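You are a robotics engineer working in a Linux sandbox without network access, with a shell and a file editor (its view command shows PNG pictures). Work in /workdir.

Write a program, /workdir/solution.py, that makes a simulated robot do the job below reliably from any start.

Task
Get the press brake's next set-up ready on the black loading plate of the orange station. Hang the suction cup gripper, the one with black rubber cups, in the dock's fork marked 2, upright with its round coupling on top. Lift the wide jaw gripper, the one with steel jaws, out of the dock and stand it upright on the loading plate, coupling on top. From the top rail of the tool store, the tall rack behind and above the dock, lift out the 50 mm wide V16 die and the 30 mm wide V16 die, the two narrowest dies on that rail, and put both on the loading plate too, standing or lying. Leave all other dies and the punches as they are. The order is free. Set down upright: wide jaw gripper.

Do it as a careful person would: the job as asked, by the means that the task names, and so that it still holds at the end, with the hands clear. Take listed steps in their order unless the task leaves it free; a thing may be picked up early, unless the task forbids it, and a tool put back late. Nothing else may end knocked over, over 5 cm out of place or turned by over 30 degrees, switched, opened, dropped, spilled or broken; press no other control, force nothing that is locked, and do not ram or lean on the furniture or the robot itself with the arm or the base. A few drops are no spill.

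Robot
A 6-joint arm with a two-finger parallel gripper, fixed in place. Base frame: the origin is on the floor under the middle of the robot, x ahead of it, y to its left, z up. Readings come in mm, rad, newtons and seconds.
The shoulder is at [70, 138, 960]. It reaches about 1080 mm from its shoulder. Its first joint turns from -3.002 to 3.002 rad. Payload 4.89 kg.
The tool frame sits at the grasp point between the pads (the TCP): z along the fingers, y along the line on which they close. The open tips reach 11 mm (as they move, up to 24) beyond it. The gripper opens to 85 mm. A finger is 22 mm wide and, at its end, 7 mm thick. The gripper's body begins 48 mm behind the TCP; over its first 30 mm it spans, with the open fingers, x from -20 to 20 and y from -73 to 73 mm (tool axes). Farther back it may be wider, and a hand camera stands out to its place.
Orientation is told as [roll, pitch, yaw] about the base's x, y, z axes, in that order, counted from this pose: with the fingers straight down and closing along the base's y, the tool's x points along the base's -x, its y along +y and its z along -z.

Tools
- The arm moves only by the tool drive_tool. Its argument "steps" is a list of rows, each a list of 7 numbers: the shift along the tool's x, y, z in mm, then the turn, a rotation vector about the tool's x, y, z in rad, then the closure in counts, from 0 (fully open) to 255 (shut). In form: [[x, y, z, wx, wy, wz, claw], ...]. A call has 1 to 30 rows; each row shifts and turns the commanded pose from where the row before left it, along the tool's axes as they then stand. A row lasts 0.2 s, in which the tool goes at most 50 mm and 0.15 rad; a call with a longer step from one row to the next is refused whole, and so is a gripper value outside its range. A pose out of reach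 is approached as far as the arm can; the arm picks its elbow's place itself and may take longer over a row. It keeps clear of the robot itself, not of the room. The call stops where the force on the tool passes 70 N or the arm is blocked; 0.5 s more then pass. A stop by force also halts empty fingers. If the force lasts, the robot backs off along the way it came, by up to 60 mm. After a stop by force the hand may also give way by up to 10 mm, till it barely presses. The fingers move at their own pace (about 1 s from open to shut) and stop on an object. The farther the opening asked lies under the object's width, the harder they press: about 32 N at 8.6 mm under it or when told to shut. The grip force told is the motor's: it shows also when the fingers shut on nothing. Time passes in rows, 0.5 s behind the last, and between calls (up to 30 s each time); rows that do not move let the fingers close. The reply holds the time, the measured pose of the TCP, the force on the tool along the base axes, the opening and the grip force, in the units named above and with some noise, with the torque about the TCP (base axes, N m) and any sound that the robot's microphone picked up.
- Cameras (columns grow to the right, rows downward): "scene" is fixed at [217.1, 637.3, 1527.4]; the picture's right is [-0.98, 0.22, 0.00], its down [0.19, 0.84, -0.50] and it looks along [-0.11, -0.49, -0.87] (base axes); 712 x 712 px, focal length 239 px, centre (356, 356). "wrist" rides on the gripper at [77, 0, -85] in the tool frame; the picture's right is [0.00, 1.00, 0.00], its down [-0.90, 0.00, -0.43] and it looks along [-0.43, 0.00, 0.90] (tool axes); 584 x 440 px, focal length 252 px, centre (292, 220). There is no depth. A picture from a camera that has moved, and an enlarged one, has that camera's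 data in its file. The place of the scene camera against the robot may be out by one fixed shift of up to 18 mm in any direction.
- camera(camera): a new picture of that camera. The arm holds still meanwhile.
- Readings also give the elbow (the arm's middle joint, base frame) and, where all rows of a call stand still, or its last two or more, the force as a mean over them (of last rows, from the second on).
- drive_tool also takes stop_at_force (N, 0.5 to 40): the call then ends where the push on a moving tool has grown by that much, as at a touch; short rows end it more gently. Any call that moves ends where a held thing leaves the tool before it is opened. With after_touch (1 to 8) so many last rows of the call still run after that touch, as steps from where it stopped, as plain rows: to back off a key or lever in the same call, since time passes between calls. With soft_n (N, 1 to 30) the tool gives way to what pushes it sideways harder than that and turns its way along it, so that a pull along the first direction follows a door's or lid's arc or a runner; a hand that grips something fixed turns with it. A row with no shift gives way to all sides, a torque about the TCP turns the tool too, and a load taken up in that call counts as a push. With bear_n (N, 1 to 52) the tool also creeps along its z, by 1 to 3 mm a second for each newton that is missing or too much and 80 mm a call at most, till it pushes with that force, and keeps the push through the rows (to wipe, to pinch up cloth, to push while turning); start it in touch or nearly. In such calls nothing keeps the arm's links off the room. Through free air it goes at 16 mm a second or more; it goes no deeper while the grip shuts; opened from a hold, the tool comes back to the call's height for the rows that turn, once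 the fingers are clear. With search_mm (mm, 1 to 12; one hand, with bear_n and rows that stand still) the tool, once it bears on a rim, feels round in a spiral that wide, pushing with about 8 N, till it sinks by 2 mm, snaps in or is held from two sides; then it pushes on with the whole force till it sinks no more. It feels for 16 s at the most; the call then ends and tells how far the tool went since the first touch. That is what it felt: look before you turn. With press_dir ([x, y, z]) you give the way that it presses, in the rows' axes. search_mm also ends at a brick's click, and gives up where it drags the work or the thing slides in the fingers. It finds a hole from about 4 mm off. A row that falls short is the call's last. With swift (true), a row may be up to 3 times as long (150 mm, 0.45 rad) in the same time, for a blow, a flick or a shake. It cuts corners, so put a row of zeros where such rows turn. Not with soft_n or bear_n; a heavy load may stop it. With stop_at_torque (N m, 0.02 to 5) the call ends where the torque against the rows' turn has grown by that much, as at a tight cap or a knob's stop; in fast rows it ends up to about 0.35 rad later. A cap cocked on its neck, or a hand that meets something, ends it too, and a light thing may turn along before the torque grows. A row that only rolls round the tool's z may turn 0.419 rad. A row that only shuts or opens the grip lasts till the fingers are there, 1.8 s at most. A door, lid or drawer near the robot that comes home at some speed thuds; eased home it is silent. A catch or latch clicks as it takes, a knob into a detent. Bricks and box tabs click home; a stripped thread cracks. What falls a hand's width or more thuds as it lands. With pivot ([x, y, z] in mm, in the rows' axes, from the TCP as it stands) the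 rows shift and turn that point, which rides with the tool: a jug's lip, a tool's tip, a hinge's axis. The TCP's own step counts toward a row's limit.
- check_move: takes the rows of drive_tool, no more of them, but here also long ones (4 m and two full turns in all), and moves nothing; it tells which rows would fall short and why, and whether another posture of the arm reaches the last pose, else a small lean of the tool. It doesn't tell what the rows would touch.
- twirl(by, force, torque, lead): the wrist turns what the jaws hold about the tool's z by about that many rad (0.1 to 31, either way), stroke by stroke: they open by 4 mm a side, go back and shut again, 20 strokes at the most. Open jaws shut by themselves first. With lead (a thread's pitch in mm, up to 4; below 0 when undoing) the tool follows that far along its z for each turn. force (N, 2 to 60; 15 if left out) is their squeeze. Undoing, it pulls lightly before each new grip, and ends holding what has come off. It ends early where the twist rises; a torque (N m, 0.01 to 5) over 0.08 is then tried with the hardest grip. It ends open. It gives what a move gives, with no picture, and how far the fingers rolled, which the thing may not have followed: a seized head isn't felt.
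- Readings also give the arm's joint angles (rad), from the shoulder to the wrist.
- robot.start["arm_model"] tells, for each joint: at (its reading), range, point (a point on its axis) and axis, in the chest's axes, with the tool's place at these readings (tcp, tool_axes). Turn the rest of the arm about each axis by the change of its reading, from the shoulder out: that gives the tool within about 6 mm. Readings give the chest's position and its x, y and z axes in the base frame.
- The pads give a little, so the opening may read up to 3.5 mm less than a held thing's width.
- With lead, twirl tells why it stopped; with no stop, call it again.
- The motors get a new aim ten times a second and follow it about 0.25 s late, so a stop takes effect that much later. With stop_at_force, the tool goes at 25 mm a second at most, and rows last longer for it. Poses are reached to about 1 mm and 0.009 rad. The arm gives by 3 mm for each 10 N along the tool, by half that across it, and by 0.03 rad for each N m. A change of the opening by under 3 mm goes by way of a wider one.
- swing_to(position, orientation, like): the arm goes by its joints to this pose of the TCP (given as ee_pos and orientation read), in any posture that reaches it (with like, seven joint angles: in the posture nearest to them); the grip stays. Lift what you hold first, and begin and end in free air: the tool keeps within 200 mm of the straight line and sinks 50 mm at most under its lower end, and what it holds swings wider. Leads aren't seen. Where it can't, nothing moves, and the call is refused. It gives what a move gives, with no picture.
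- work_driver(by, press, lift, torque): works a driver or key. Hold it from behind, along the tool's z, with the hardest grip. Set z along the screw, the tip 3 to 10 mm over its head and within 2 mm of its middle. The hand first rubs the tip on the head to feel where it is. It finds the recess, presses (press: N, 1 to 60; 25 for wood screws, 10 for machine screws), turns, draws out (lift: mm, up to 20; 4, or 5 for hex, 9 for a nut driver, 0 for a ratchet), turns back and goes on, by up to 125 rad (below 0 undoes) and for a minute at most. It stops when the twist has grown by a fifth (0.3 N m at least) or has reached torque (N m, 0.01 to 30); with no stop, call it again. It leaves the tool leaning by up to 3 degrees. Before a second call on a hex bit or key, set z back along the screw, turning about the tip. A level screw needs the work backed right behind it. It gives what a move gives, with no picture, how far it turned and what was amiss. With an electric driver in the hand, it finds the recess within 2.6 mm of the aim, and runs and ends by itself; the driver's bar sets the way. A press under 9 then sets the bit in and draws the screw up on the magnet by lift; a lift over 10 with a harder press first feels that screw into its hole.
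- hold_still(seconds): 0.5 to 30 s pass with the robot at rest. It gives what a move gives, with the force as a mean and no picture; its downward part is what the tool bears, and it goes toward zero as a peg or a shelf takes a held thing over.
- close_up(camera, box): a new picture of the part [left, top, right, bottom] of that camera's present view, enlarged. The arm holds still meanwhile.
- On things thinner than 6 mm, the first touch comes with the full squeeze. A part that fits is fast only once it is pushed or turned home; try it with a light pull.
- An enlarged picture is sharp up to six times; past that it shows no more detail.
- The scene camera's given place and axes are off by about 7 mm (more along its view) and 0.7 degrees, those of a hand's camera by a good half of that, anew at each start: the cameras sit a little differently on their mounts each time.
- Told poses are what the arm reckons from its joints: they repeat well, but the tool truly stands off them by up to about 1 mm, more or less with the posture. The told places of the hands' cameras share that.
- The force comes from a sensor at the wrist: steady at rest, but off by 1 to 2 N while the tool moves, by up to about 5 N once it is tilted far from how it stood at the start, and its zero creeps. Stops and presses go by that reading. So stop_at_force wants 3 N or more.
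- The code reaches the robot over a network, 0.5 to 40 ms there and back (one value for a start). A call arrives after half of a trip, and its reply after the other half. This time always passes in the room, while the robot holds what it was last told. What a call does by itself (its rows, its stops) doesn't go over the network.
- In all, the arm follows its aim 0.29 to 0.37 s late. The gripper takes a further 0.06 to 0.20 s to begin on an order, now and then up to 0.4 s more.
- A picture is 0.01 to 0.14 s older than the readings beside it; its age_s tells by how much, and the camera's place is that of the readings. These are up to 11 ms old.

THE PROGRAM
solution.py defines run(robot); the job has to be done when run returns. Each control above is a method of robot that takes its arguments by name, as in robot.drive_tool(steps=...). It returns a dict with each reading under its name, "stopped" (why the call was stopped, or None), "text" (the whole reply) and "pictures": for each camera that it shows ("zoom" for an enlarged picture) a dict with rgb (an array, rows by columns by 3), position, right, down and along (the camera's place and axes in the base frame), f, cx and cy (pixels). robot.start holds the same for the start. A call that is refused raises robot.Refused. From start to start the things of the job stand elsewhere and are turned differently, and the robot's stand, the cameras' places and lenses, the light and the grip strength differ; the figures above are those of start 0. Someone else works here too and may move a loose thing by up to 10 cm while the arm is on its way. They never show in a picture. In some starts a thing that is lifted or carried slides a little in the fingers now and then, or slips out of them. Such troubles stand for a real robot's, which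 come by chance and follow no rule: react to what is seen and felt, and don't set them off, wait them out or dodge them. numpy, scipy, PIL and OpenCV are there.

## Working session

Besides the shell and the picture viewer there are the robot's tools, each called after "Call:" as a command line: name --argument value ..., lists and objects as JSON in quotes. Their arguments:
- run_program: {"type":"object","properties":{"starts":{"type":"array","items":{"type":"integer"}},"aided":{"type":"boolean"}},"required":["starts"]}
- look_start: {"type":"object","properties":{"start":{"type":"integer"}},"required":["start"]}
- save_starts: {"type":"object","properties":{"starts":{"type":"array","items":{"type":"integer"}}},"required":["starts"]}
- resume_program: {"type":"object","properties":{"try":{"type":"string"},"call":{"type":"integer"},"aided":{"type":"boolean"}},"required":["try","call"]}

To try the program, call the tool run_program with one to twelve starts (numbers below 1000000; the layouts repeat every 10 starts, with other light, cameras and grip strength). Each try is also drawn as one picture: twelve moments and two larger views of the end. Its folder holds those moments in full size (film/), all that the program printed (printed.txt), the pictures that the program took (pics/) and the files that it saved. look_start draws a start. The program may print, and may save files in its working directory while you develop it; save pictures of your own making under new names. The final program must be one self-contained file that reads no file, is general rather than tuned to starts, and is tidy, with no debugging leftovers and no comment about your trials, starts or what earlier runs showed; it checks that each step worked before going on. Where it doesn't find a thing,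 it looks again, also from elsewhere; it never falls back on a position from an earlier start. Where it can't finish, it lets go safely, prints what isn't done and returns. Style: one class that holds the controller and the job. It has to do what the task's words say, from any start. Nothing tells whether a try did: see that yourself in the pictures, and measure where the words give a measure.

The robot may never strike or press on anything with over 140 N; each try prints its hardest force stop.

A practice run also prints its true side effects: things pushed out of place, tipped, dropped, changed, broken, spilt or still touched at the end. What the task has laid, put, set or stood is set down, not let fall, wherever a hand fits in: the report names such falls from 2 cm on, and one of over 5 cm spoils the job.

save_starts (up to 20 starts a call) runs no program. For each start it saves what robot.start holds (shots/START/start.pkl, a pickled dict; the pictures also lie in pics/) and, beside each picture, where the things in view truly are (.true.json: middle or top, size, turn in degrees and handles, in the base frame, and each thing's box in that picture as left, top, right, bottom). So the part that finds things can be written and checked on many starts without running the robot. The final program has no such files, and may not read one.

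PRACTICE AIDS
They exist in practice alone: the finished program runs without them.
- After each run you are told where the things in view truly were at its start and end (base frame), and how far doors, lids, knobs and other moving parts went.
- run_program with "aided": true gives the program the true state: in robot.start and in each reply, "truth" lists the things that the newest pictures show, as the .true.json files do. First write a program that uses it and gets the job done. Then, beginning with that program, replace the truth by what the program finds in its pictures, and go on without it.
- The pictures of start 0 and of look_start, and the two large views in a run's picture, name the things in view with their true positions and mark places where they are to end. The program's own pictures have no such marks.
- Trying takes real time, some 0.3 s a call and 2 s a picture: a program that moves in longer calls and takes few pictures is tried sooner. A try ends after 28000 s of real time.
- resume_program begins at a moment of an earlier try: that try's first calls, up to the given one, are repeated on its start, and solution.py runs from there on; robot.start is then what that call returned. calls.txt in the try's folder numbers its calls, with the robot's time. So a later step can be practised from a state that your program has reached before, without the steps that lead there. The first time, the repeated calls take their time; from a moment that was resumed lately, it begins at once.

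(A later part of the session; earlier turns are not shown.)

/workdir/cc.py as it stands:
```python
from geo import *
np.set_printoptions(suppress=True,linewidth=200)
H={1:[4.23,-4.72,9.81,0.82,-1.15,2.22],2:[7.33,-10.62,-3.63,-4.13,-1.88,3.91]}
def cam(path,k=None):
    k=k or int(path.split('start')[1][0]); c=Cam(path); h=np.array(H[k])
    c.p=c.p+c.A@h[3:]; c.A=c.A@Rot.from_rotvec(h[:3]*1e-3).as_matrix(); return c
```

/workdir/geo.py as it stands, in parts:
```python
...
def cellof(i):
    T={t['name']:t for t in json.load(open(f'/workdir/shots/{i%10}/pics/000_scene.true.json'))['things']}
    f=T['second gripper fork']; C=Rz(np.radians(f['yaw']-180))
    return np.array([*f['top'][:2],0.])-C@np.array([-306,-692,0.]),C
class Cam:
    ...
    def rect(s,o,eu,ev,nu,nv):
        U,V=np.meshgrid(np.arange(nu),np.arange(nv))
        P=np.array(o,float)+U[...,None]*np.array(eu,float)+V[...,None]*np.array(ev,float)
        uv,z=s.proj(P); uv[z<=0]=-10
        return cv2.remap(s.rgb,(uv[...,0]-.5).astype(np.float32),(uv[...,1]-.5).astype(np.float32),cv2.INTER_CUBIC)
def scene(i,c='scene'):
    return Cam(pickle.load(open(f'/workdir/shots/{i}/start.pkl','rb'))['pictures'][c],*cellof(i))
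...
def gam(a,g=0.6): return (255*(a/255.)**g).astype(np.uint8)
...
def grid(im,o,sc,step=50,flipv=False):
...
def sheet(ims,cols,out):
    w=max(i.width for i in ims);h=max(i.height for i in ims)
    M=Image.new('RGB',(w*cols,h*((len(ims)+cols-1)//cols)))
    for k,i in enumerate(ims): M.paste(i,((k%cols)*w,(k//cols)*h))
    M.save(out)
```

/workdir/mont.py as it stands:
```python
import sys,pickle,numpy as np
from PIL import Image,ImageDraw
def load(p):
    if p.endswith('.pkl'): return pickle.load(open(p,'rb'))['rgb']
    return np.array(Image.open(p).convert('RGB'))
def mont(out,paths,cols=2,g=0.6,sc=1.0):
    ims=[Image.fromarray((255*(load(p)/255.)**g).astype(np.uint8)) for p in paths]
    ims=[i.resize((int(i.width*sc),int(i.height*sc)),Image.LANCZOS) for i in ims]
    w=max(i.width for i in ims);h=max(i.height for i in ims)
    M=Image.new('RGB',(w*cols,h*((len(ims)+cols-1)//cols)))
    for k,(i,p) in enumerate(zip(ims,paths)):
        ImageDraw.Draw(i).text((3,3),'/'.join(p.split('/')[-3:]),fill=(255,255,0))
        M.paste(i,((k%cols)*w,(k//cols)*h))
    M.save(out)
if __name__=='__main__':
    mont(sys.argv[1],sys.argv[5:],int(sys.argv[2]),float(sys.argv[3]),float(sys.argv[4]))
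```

View /workdir/v/a.png

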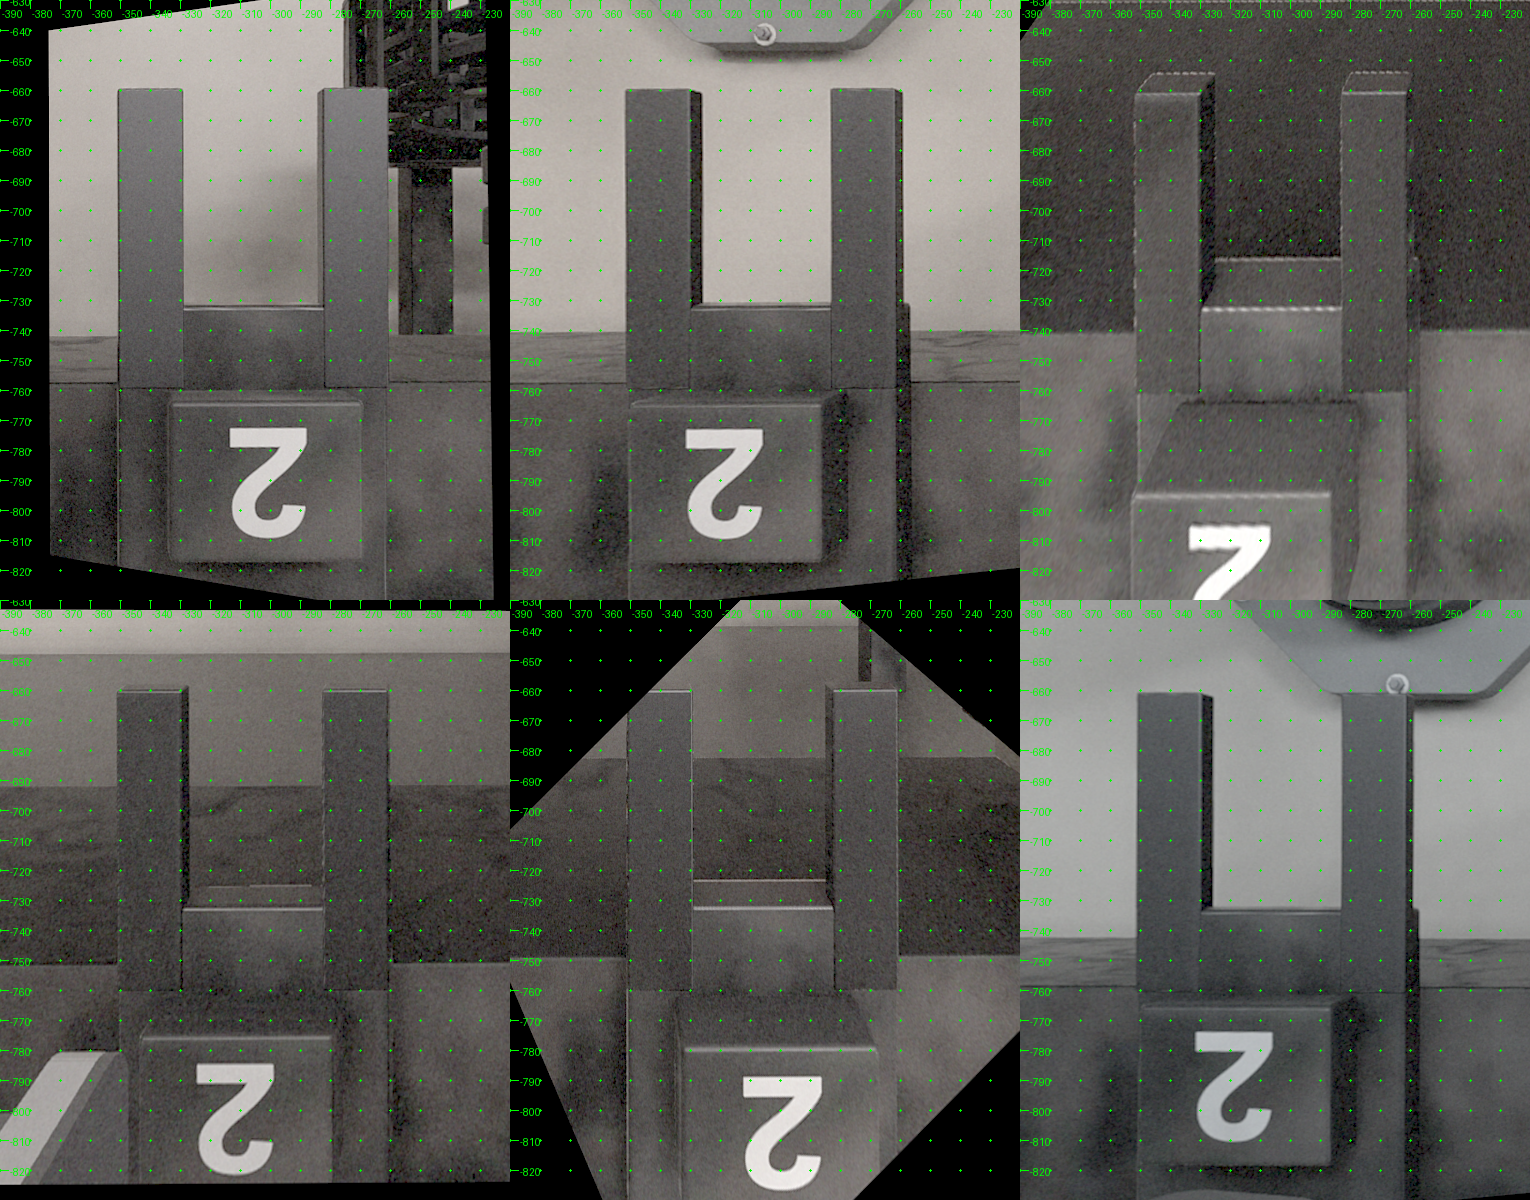

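View /workdir/v/b.png

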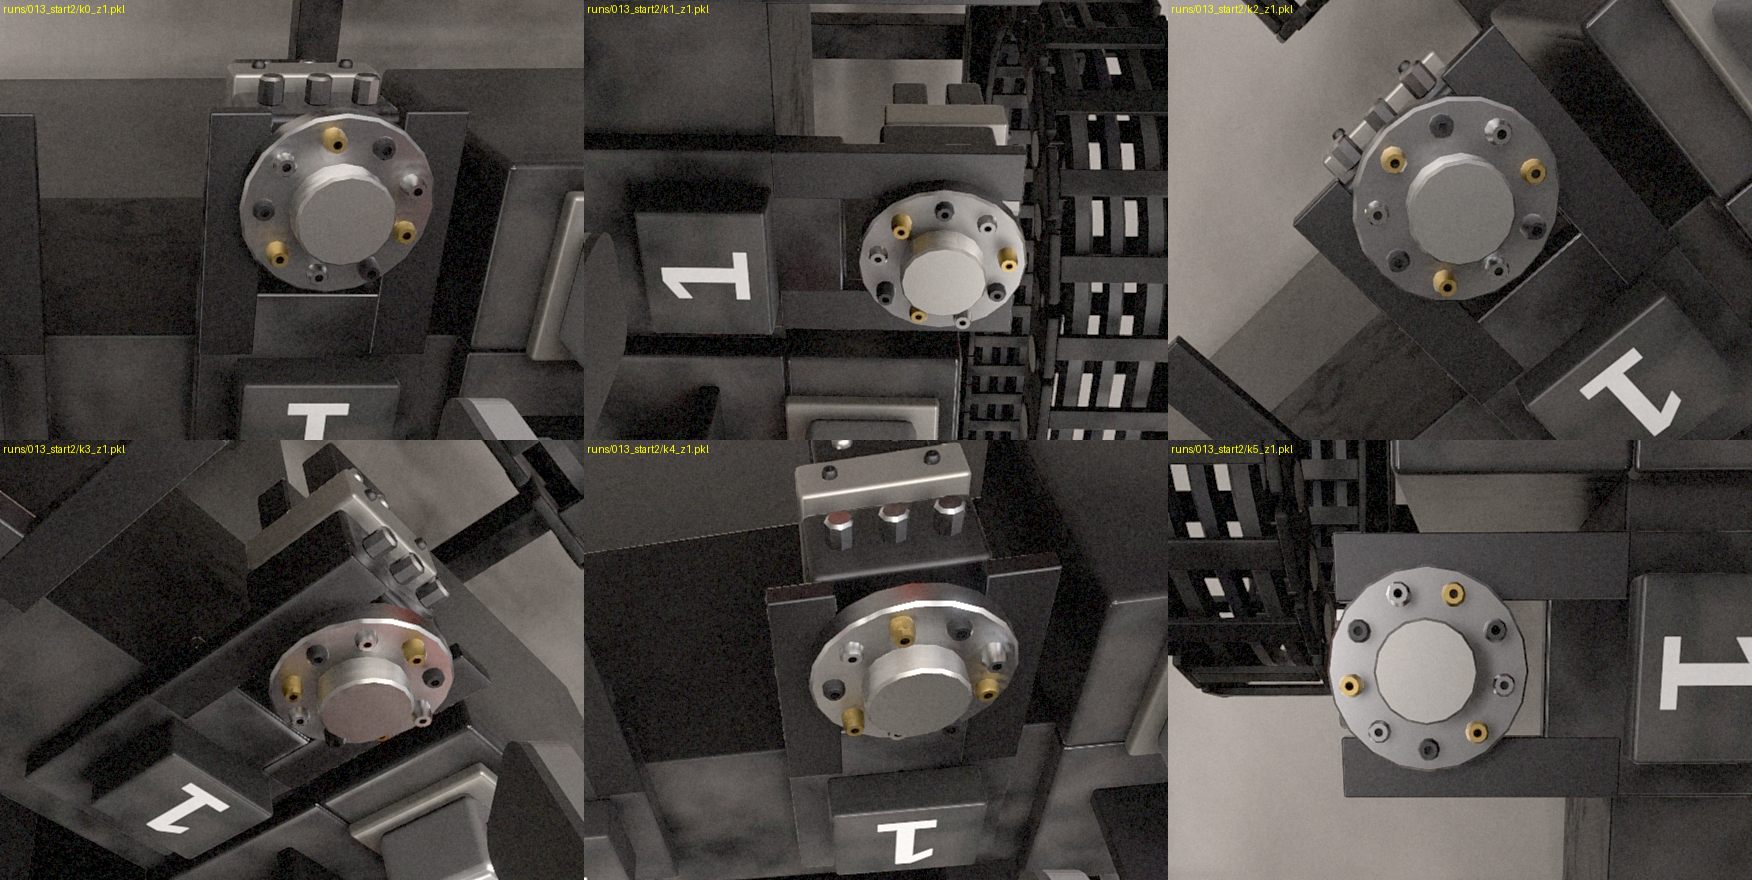

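```bash
cd /workdir; cat > t.py <<'EOF'
from cc import *
from scipy import ndimage as ni
def circ(c,ctr,z,radii,half=12,res=0.4):
    R=max(radii)+half+3; n=int(2*R/res)
    g=c.rect([ctr[0]-R,ctr[1]-R,z],[res,0,0],[0,res,0],n,n).astype(np.float32).mean(2)
    g=cv2.GaussianBlur(np.log(g+12),(0,0),1.0); gx=cv2.Sobel(g,-1,1,0)/8; gy=cv2.Sobel(g,-1,0,1)/8
    m=np.hypot(gx,gy); w=np.minimum(m/0.03,1)/(m*m+1e-9); a=(gx*gx-gy*gy)*w; b=2*gx*gy*w
    out=[]
    for r in radii:
        k=int(r/res)+3; y,x=np.mgrid[-k:k+1,-k:k+1]*res; rr=np.hypot(x,y); K=np.exp(-((rr-r)/0.4)**2/2); K/=K.sum(); th=np.arctan2(y,x)
        out.append(cv2.filter2D(a,-1,(K*np.cos(2*th)).astype(np.float32))+cv2.filter2D(b,-1,(K*np.sin(2*th)).astype(np.float32)))
    return np.array(out),R,res
for k,views,ctr,zs in ((2,[f'k{i}_z1' for i in range(6)],(-155,-692),(788,802)),(1,[f'k{i}_z1' for i in range(6)],(-155,-692),(788,802)),(2,[f'p{i}_z0' for i in (0,2,3,4,5,6)],(25,54),(920,934))):
    cs=[cam(f'runs/013_start{k}/{v}.pkl') for v in views]
    for z0,radii in zip(zs,(np.arange(32,36,.5),np.arange(14,18,.5))):
        best=[]
        for z in np.arange(z0-3,z0+3.1,1):
            S=0
            for c in cs: s,R,res=circ(c,ctr,z,radii); S=S+s/len(cs)
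            i=np.unravel_index(S.argmax(),S.shape); best.append((round(float(S.max()),2),z,radii[i[0]],round(ctr[0]-R+i[2]*res,1),round(ctr[1]-R+i[1]*res,1)))
        print(k,max(best),[b[0] for b in best])
ims=[]
for n in ('k4_z1','k3_z1','k1_z1'):
    c=cam(f'runs/013_start2/{n}.pkl'); sc=5
    for z in (795,):
        im=c.rect([-205,-642,z],[1/sc,0,0],[0,-1/sc,0],100*sc,100*sc); ims.append(grid(gam(im,0.6),(-205,-642),sc,10))
for n in ('k5_z1','k2_z1','k0_z1'):
    c=cam(f'runs/013_start2/{n}.pkl'); sc=5
    im=c.rect([-205,-642,795],[1/sc,0,0],[0,-1/sc,0],100*sc,100*sc); ims.append(grid(gam(im,0.6),(-205,-642),sc,10))
sheet(ims,3,'v/a.png')
EOF
python3 t.py; ls runs/004_start2; python3 mont.py v/b.png 3 0.6 1 runs/004_start2/b*.pkl
```

```text
2 (0.8, np.float64(789.0), np.float64(33.5), np.float64(-154.7), np.float64(-690.5)) [0.54, 0.65, 0.75, 0.8, 0.8, 0.77, 0.66]
2 (0.75, np.float64(801.0), np.float64(16.0), np.float64(-154.3), np.float64(-690.9)) [0.65, 0.69, 0.75, 0.73, 0.65, 0.53, 0.45]
1 (0.81, np.float64(789.0), np.float64(33.5), np.float64(-154.7), np.float64(-693.3)) [0.53, 0.61, 0.71, 0.79, 0.81, 0.8, 0.77]
1 (0.78, np.float64(802.0), np.float64(15.5), np.float64(-154.7), np.float64(-693.3)) [0.58, 0.68, 0.71, 0.78, 0.73, 0.62, 0.52]
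2 (0.8, np.float64(922.0), np.float64(33.0), np.float64(24.5), np.float64(54.7)) [0.47, 0.53, 0.63, 0.76, 0.8, 0.8, 0.71]
2 (0.7, np.float64(934.0), np.float64(15.5), np.float64(24.5), np.float64(54.7)) [0.54, 0.66, 0.69, 0.7, 0.55, 0.44, 0.37]
b0.pkl
b1.pkl
b2.pkl
b3.pkl
b4.pkl
b5.pkl
b6.pkl
b7.pkl
b8.pkl
b9.pkl
c0.pkl
c1.pkl
c2.pkl
c3.pkl
c4.pkl
c5.pkl
c6.pkl
c7.pkl
calls.txt
film
film.png
pics
printed.txt
s0.pkl
s1.pkl
s2.pkl
s3.pkl
solution.py
```

View /workdir/v/a.png

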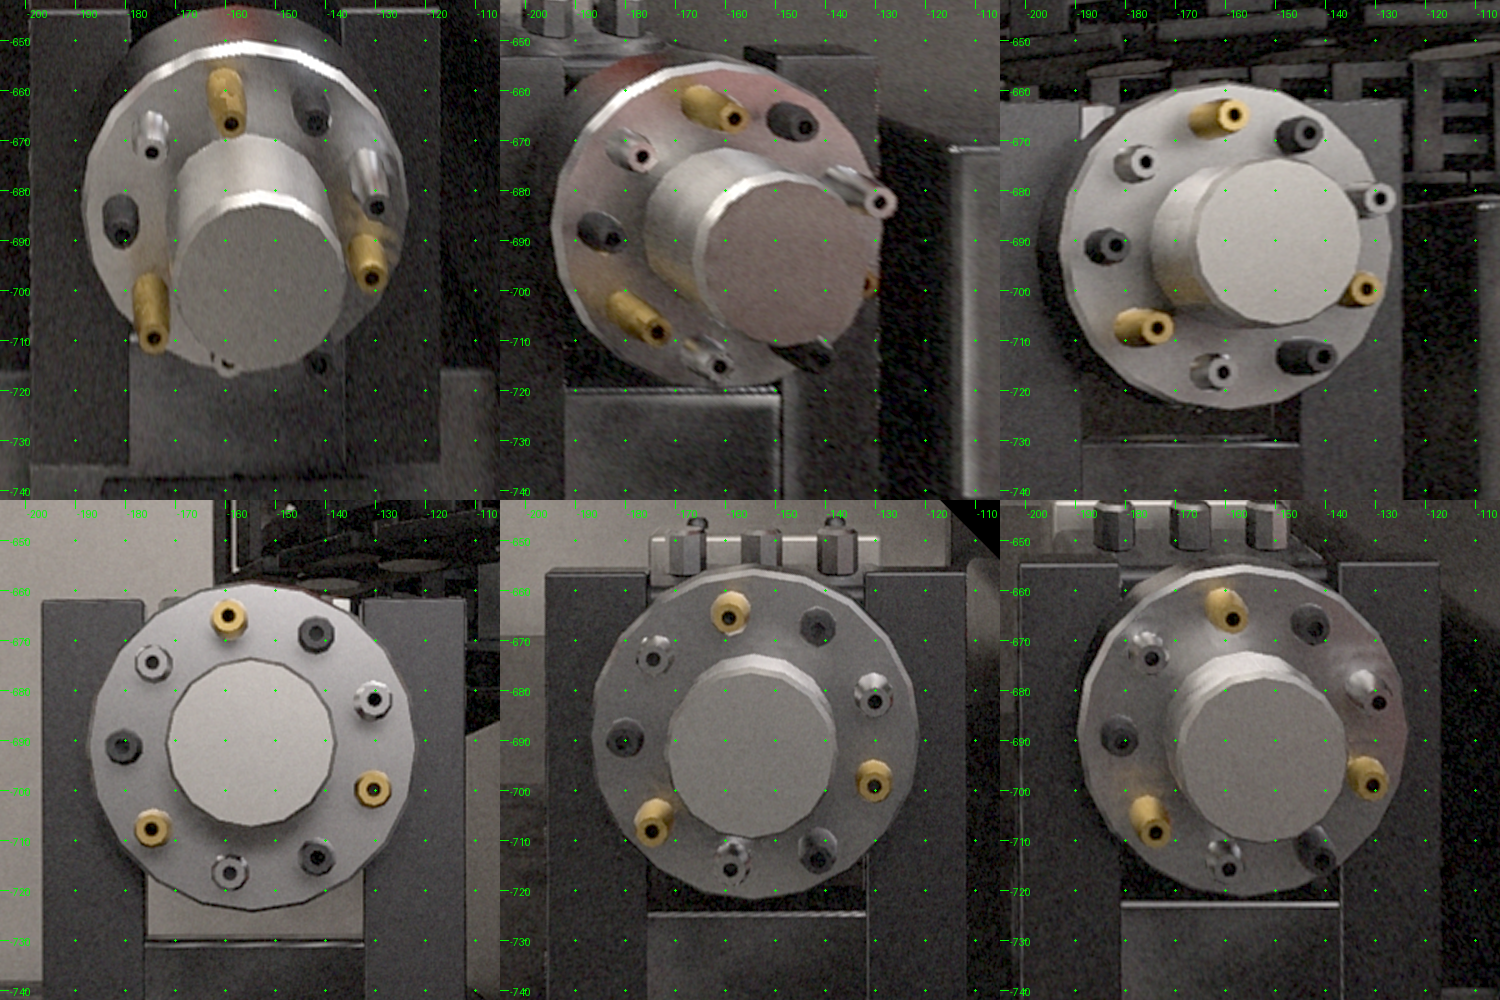

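View /workdir/v/b.png

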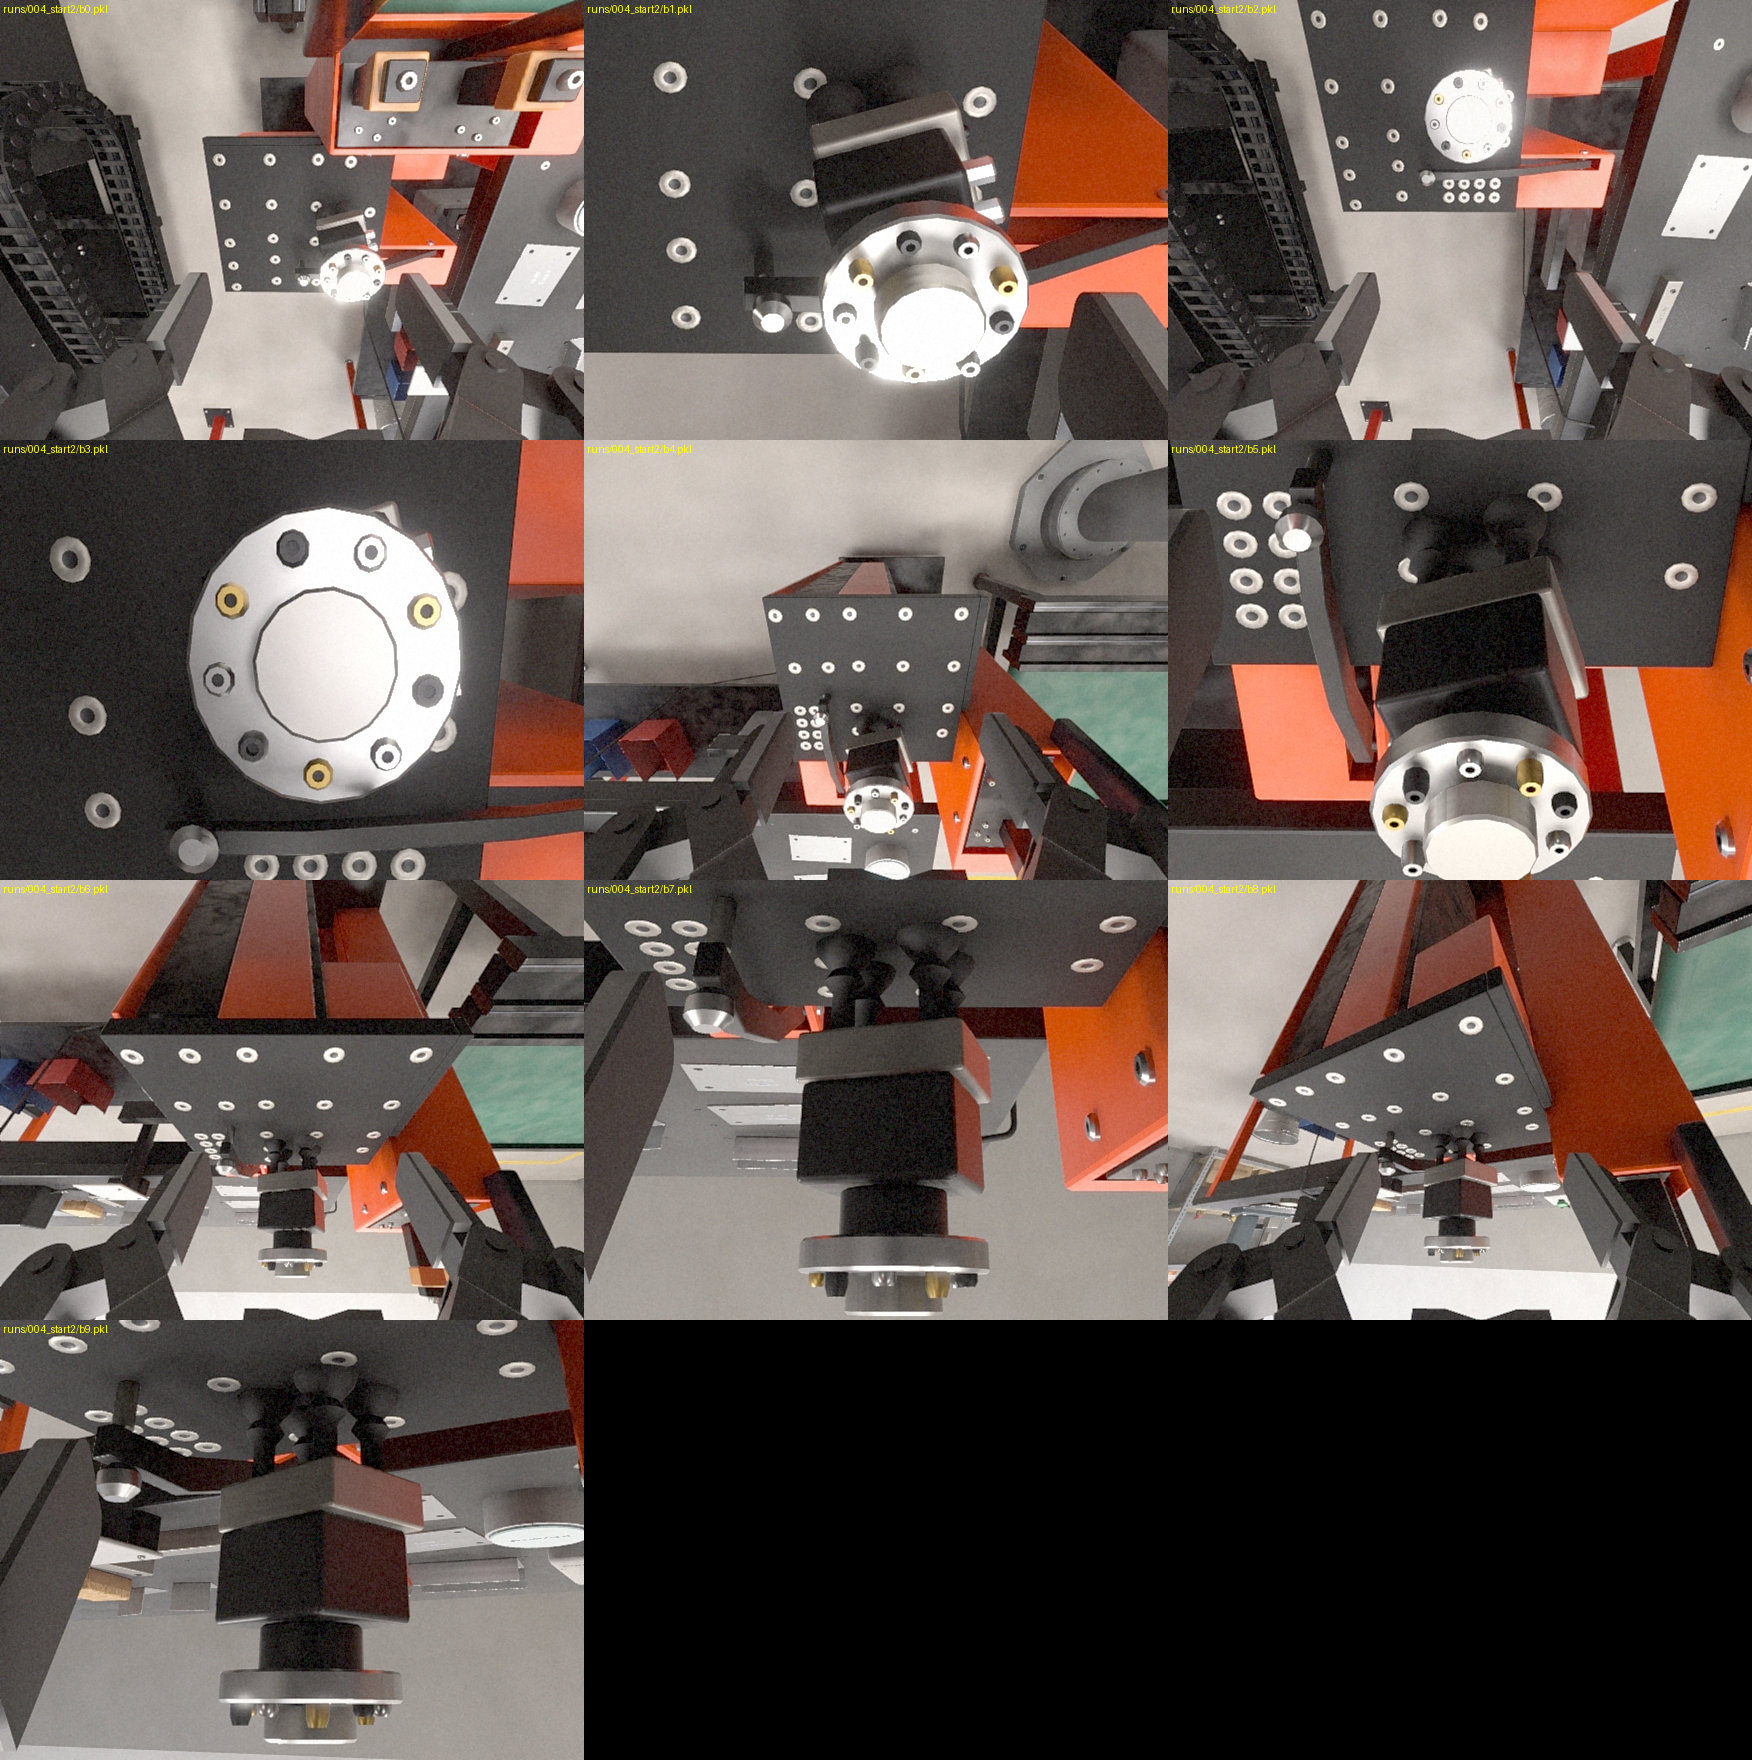

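```bash
cd /workdir; cat > t.py <<'EOF'
from cc import *
ims=[]
for k,n in ((2,'r0'),(2,'r0_z0'),(2,'r1_z0'),(2,'r2_z0'),(2,'r3_z0'),(1,'r0_z0')):
    c=cam(f'runs/013_start{k}/{n}.pkl'); sc=2
    im=c.rect([-560,-1026,1540],[1/sc,0,0],[0,0,-1/sc],300*sc,260*sc)
    ims.append(grid(gam(im,0.6),(-560,1540),sc,20))
sheet(ims,3,'v/a.png')
EOF
python3 t.py;  python3 mont.py v/b.png 3 0.6 1 runs/013_start2/r{0,1,2,3}.pkl runs/013_start1/r{0,3}.pkl
```

```text
(no output)
```

View /workdir/v/a.png

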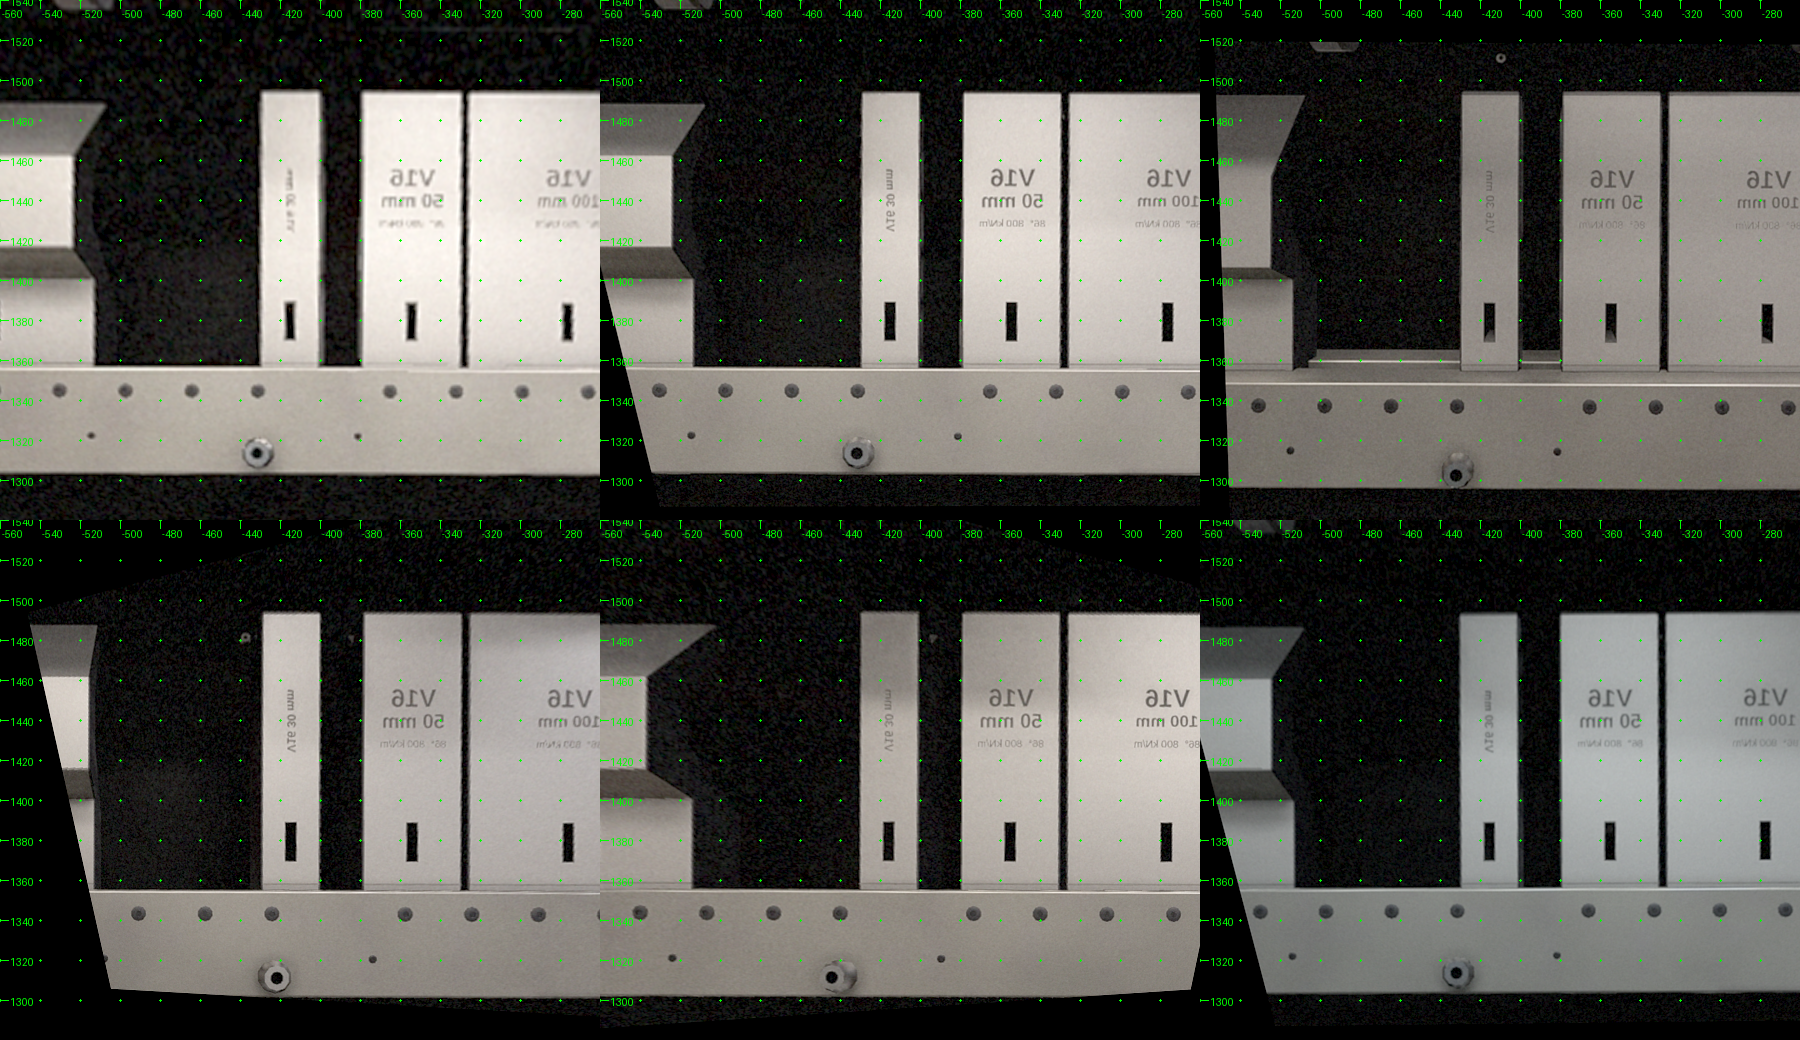

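View /workdir/v/b.png

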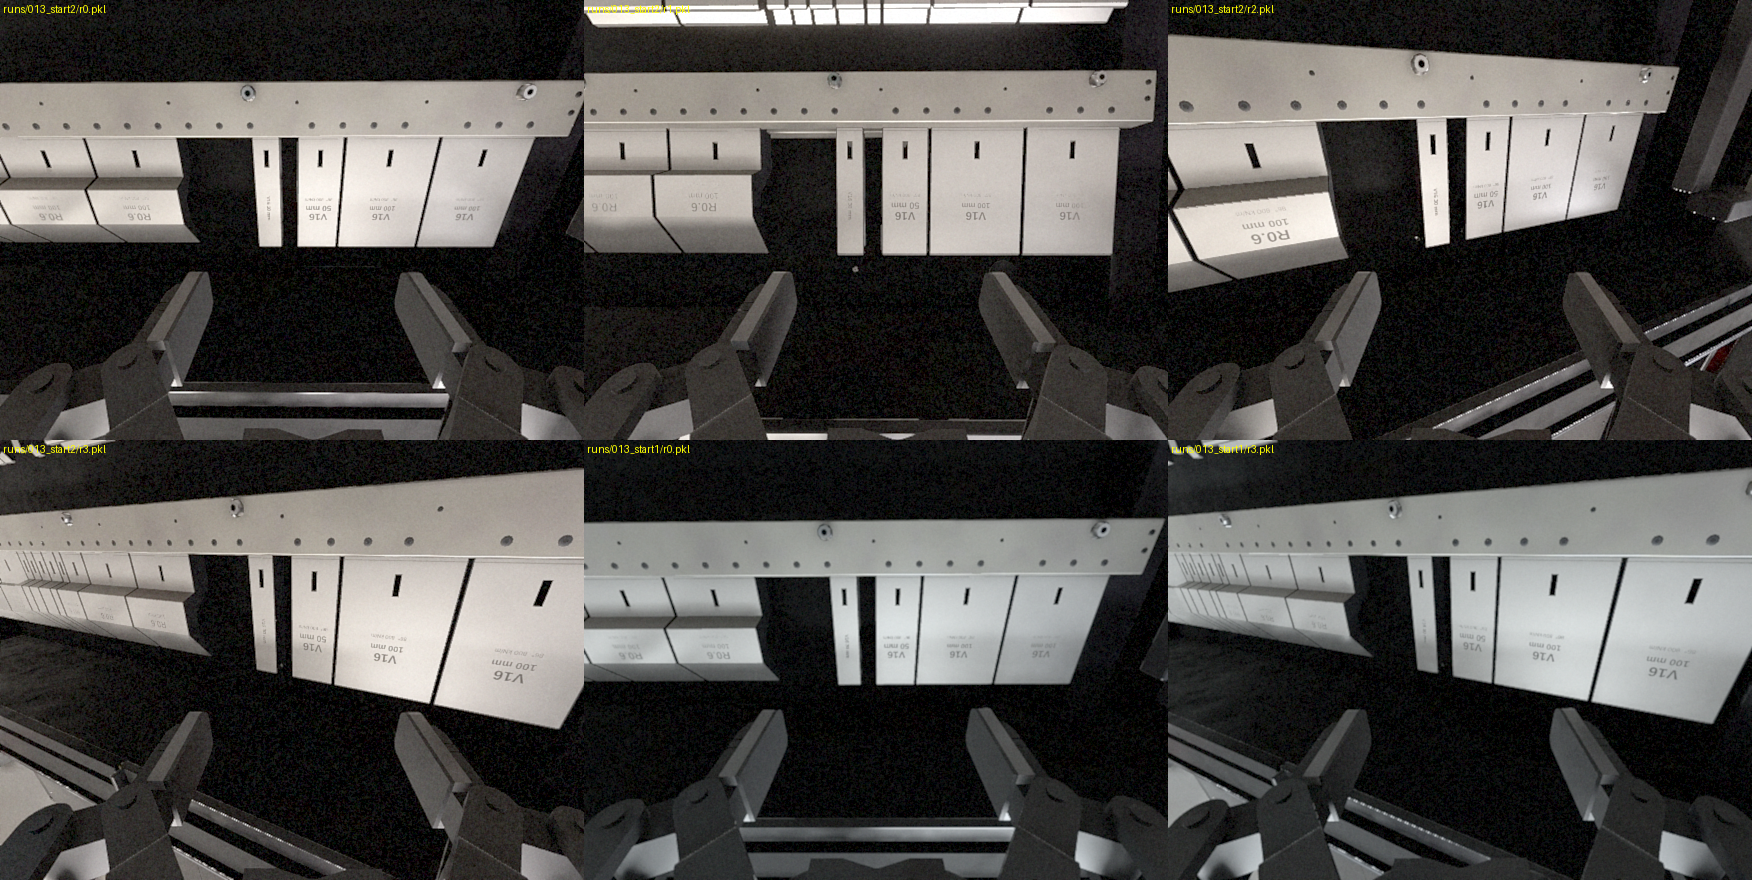

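```bash
cd /workdir; cat > t.py <<'EOF'
from geo import *
for i in range(30):
    o,C=cellof(i); s=''
    for c in ('scene','wrist'):
        for t in json.load(open(f'shots/{i}/pics/000_{c}.true.json'))['things']:
            if 'die' in t['name'] and t.get('centre',[0,0,0])[2]>1300: s+=f" {c[0]}:{t['size'][:2]}@{(C.T@(np.array(t['centre'])-o)).round(0)[0]}"
    d=pickle.load(open(f'shots/{i}/start.pkl','rb')); sc=scene(i)
    print(i,'ee',(C.T@(np.array(d['ee_pos'])-o)).round(0),np.round(d['orientation'],2),'q',np.round(d['joint angles'],2).tolist(),'cam',sc.p.round(0),'f',round(sc.f),s)
EOF
python3 t.py; python3 mont.py v/a.png 5 0.6 0.55 shots/{0,1,2,3,4,5,6,7,8,9,10,11,12,13,14}/pics/000_scene.png
```

```text
0 ee [-116. -598. 1230.] [0. 0. 0.] q [-0.07, -0.09, 0.0, 1.44, 1.34, 1.57, -0.07] cam [  54.  -12. 1527.] f 239 
1 ee [   4. -230. 1072.] [0. 0. 0.] q [-0.11, -0.01, 0.0, 1.76, 1.75, 1.57, -0.11] cam [-146.  173. 1304.] f 325 
2 ee [-396. -671. 1028.] [0. 0. 0.] q [-1.32, -0.04, 0.0, 1.91, 1.87, 1.57, -1.32] cam [-289.  375. 1466.] f 293  s:[50.0, 28.0]@-355.0 s:[30.0, 28.0]@-416.0 w:[50.0, 28.0]@-355.0 w:[30.0, 28.0]@-416.0
3 ee [  -4. -587. 1230.] [0. 0. 0.] q [-0.03, -0.08, 0.0, 1.43, 1.34, 1.57, -0.03] cam [ -60.   -3. 1527.] f 239 
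4 ee [ -93. -191. 1055.] [0. 0. 0.] q [0.83, 0.21, 0.0, 1.56, 1.77, 1.57, 0.83] cam [-204.  105. 1460.] f 316 
5 ee [-215. -359. 1117.] [-0.  0.  0.] q [-1.29, -0.14, 0.0, 1.77, 1.63, 1.57, -1.29] cam [  32. -476. 1302.] f 245 
6 ee [-335. -596. 1230.] [0. 0. 0.] q [-0.27, -0.16, 0.0, 1.49, 1.34, 1.57, -0.27] cam [-993. -649. 1382.] f 352  s:[50.0, 28.0]@-355.0 s:[30.0, 28.0]@-416.0 w:[50.0, 28.0]@-355.0 w:[30.0, 28.0]@-416.0
7 ee [-189. -567. 1230.] [ 0. -0.  0.] q [-0.14, -0.12, 0.0, 1.46, 1.34, 1.57, -0.14] cam [-894. -653. 1380.] f 329  s:[50.0, 28.0]@-355.0 s:[30.0, 28.0]@-415.0 w:[50.0, 28.0]@-355.0 w:[30.0, 28.0]@-415.0
8 ee [-107. -487. 1230.] [0. 0. 0.] q [0.12, -0.04, 0.0, 1.38, 1.35, 1.57, 0.12] cam [ 130.  -87. 1528.] f 239  s:[50.0, 28.0]@-355.0 w:[50.0, 28.0]@-355.0
9 ee [ -46. -522. 1229.] [-0.  0.  0.] q [0.16, -0.02, 0.0, 1.37, 1.35, 1.57, 0.16] cam [  54.  -12. 1528.] f 239 
10 ee [-116. -597. 1230.] [ 0. -0.  0.] q [-0.07, -0.1, 0.0, 1.44, 1.34, 1.57, -0.07] cam [-848. -701. 1533.] f 351  s:[50.0, 28.0]@-355.0 s:[30.0, 28.0]@-416.0 w:[50.0, 28.0]@-355.0 w:[30.0, 28.0]@-416.0
11 ee [ -19. -109. 1036.] [-0. -0. -0.] q [0.14, 0.04, 0.0, 1.81, 1.85, 1.57, 0.14] cam [-144.  320. 1308.] f 336  s:[50.0, 28.0]@-355.0 s:[30.0, 28.0]@-416.0 w:[50.0, 28.0]@-355.0 w:[30.0, 28.0]@-416.0
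12 ee [-179. -206. 1129.] [ 0. -0. -0.] q [-0.18, -0.11, 0.0, 1.71, 1.6, 1.57, -0.18] cam [-295.  368. 1310.] f 306 
13 ee [  -4. -587. 1229.] [0. 0. 0.] q [-0.03, -0.08, 0.0, 1.43, 1.35, 1.57, -0.03] cam [  54. -121. 1526.] f 239 
14 ee [-283. -739. 1075.] [ 0. -0.  0.] q [-0.26, 0.08, 0.0, 1.66, 1.74, 1.57, -0.26] cam [ -91.  -17. 1461.] f 239 
15 ee [-284.   38. 1115.] [0. 0. 0.] q [-0.38, -0.06, 0.0, 1.7, 1.64, 1.57, -0.38] cam [  33. -476. 1462.] f 264 
16 ee [-335. -597. 1230.] [0. 0. 0.] q [-0.27, -0.16, 0.0, 1.49, 1.34, 1.57, -0.27] cam [ -82.   32. 1528.] f 239  s:[50.0, 28.0]@-355.0 s:[30.0, 28.0]@-416.0 w:[50.0, 28.0]@-355.0 w:[30.0, 28.0]@-416.0
17 ee [-189. -567. 1230.] [-0. -0.  0.] q [-0.14, -0.12, 0.0, 1.46, 1.34, 1.57, -0.14] cam [-108.  149. 1529.] f 239  s:[50.0, 28.0]@-355.0 w:[50.0, 28.0]@-355.0
18 ee [-107. -487. 1228.] [0. 0. 0.] q [0.12, -0.03, 0.0, 1.38, 1.35, 1.57, 0.12] cam [  10.   32. 1528.] f 239 
19 ee [ -46. -521. 1230.] [0. 0. 0.] q [0.16, -0.02, 0.0, 1.37, 1.35, 1.57, 0.16] cam [  66.  -17. 1527.] f 239 
20 ee [-117. -597. 1230.] [0. 0. 0.] q [-0.07, -0.09, 0.0, 1.44, 1.34, 1.57, -0.07] cam [-846. -700. 1537.] f 307  s:[50.0, 28.0]@-355.0 s:[30.0, 28.0]@-416.0 w:[50.0, 28.0]@-355.0 w:[30.0, 28.0]@-416.0
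21 ee [   7. -635. 1083.] [0. 0. 0.] q [-0.81, 0.21, 0.0, 1.49, 1.7, 1.57, -0.81] cam [-145.  172. 1305.] f 264 
22 ee [-199. -159. 1084.] [-0.  0.  0.] q [-0.07, -0.13, 0.0, 1.84, 1.71, 1.57, -0.08] cam [-289.  371. 1309.] f 276  s:[50.0, 28.0]@-355.0 s:[30.0, 28.0]@-416.0 w:[50.0, 28.0]@-355.0 w:[30.0, 28.0]@-416.0
23 ee [  -4. -587. 1230.] [0. 0. 0.] q [-0.03, -0.08, 0.0, 1.43, 1.34, 1.57, -0.03] cam [  47.   97. 1531.] f 239  s:[50.0, 28.0]@-355.0 s:[30.0, 28.0]@-416.0 w:[50.0, 28.0]@-355.0 w:[30.0, 28.0]@-416.0
24 ee [-219. -644. 1077.] [0. 0. 0.] q [-0.06, 0.05, 0.0, 1.68, 1.74, 1.57, -0.06] cam [ -82.  -18. 1461.] f 239  s:[50.0, 28.0]@-355.0 s:[30.0, 28.0]@-416.0 w:[50.0, 28.0]@-355.0 w:[30.0, 28.0]@-416.0
25 ee [ -98. -391. 1119.] [-0.  0.  0.] q [-1.24, 0.16, 0.0, 1.46, 1.62, 1.57, -1.24] cam [  35. -478. 1300.] f 249 
26 ee [-335. -597. 1230.] [ 0. -0.  0.] q [-0.27, -0.16, 0.0, 1.49, 1.34, 1.57, -0.26] cam [-995. -651. 1379.] f 335  s:[50.0, 28.0]@-355.0 s:[30.0, 28.0]@-416.0 w:[50.0, 28.0]@-355.0 w:[30.0, 28.0]@-416.0
27 ee [-189. -567. 1230.] [0. 0. 0.] q [-0.14, -0.12, 0.0, 1.46, 1.34, 1.57, -0.14] cam [-894. -652. 1379.] f 349  s:[50.0, 28.0]@-355.0 s:[30.0, 28.0]@-415.0 w:[50.0, 28.0]@-355.0 w:[30.0, 28.0]@-415.0
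28 ee [-107. -487. 1229.] [0. 0. 0.] q [0.12, -0.04, 0.0, 1.38, 1.35, 1.57, 0.12] cam [-894. -653. 1381.] f 298  s:[50.0, 28.0]@-355.0 s:[30.0, 28.0]@-415.0 w:[50.0, 28.0]@-355.0 w:[30.0, 28.0]@-415.0
29 ee [ -47. -521. 1229.] [0. 0. 0.] q [0.16, -0.02, 0.0, 1.37, 1.35, 1.57, 0.16] cam [-158.   -3. 1528.] f 239 
```

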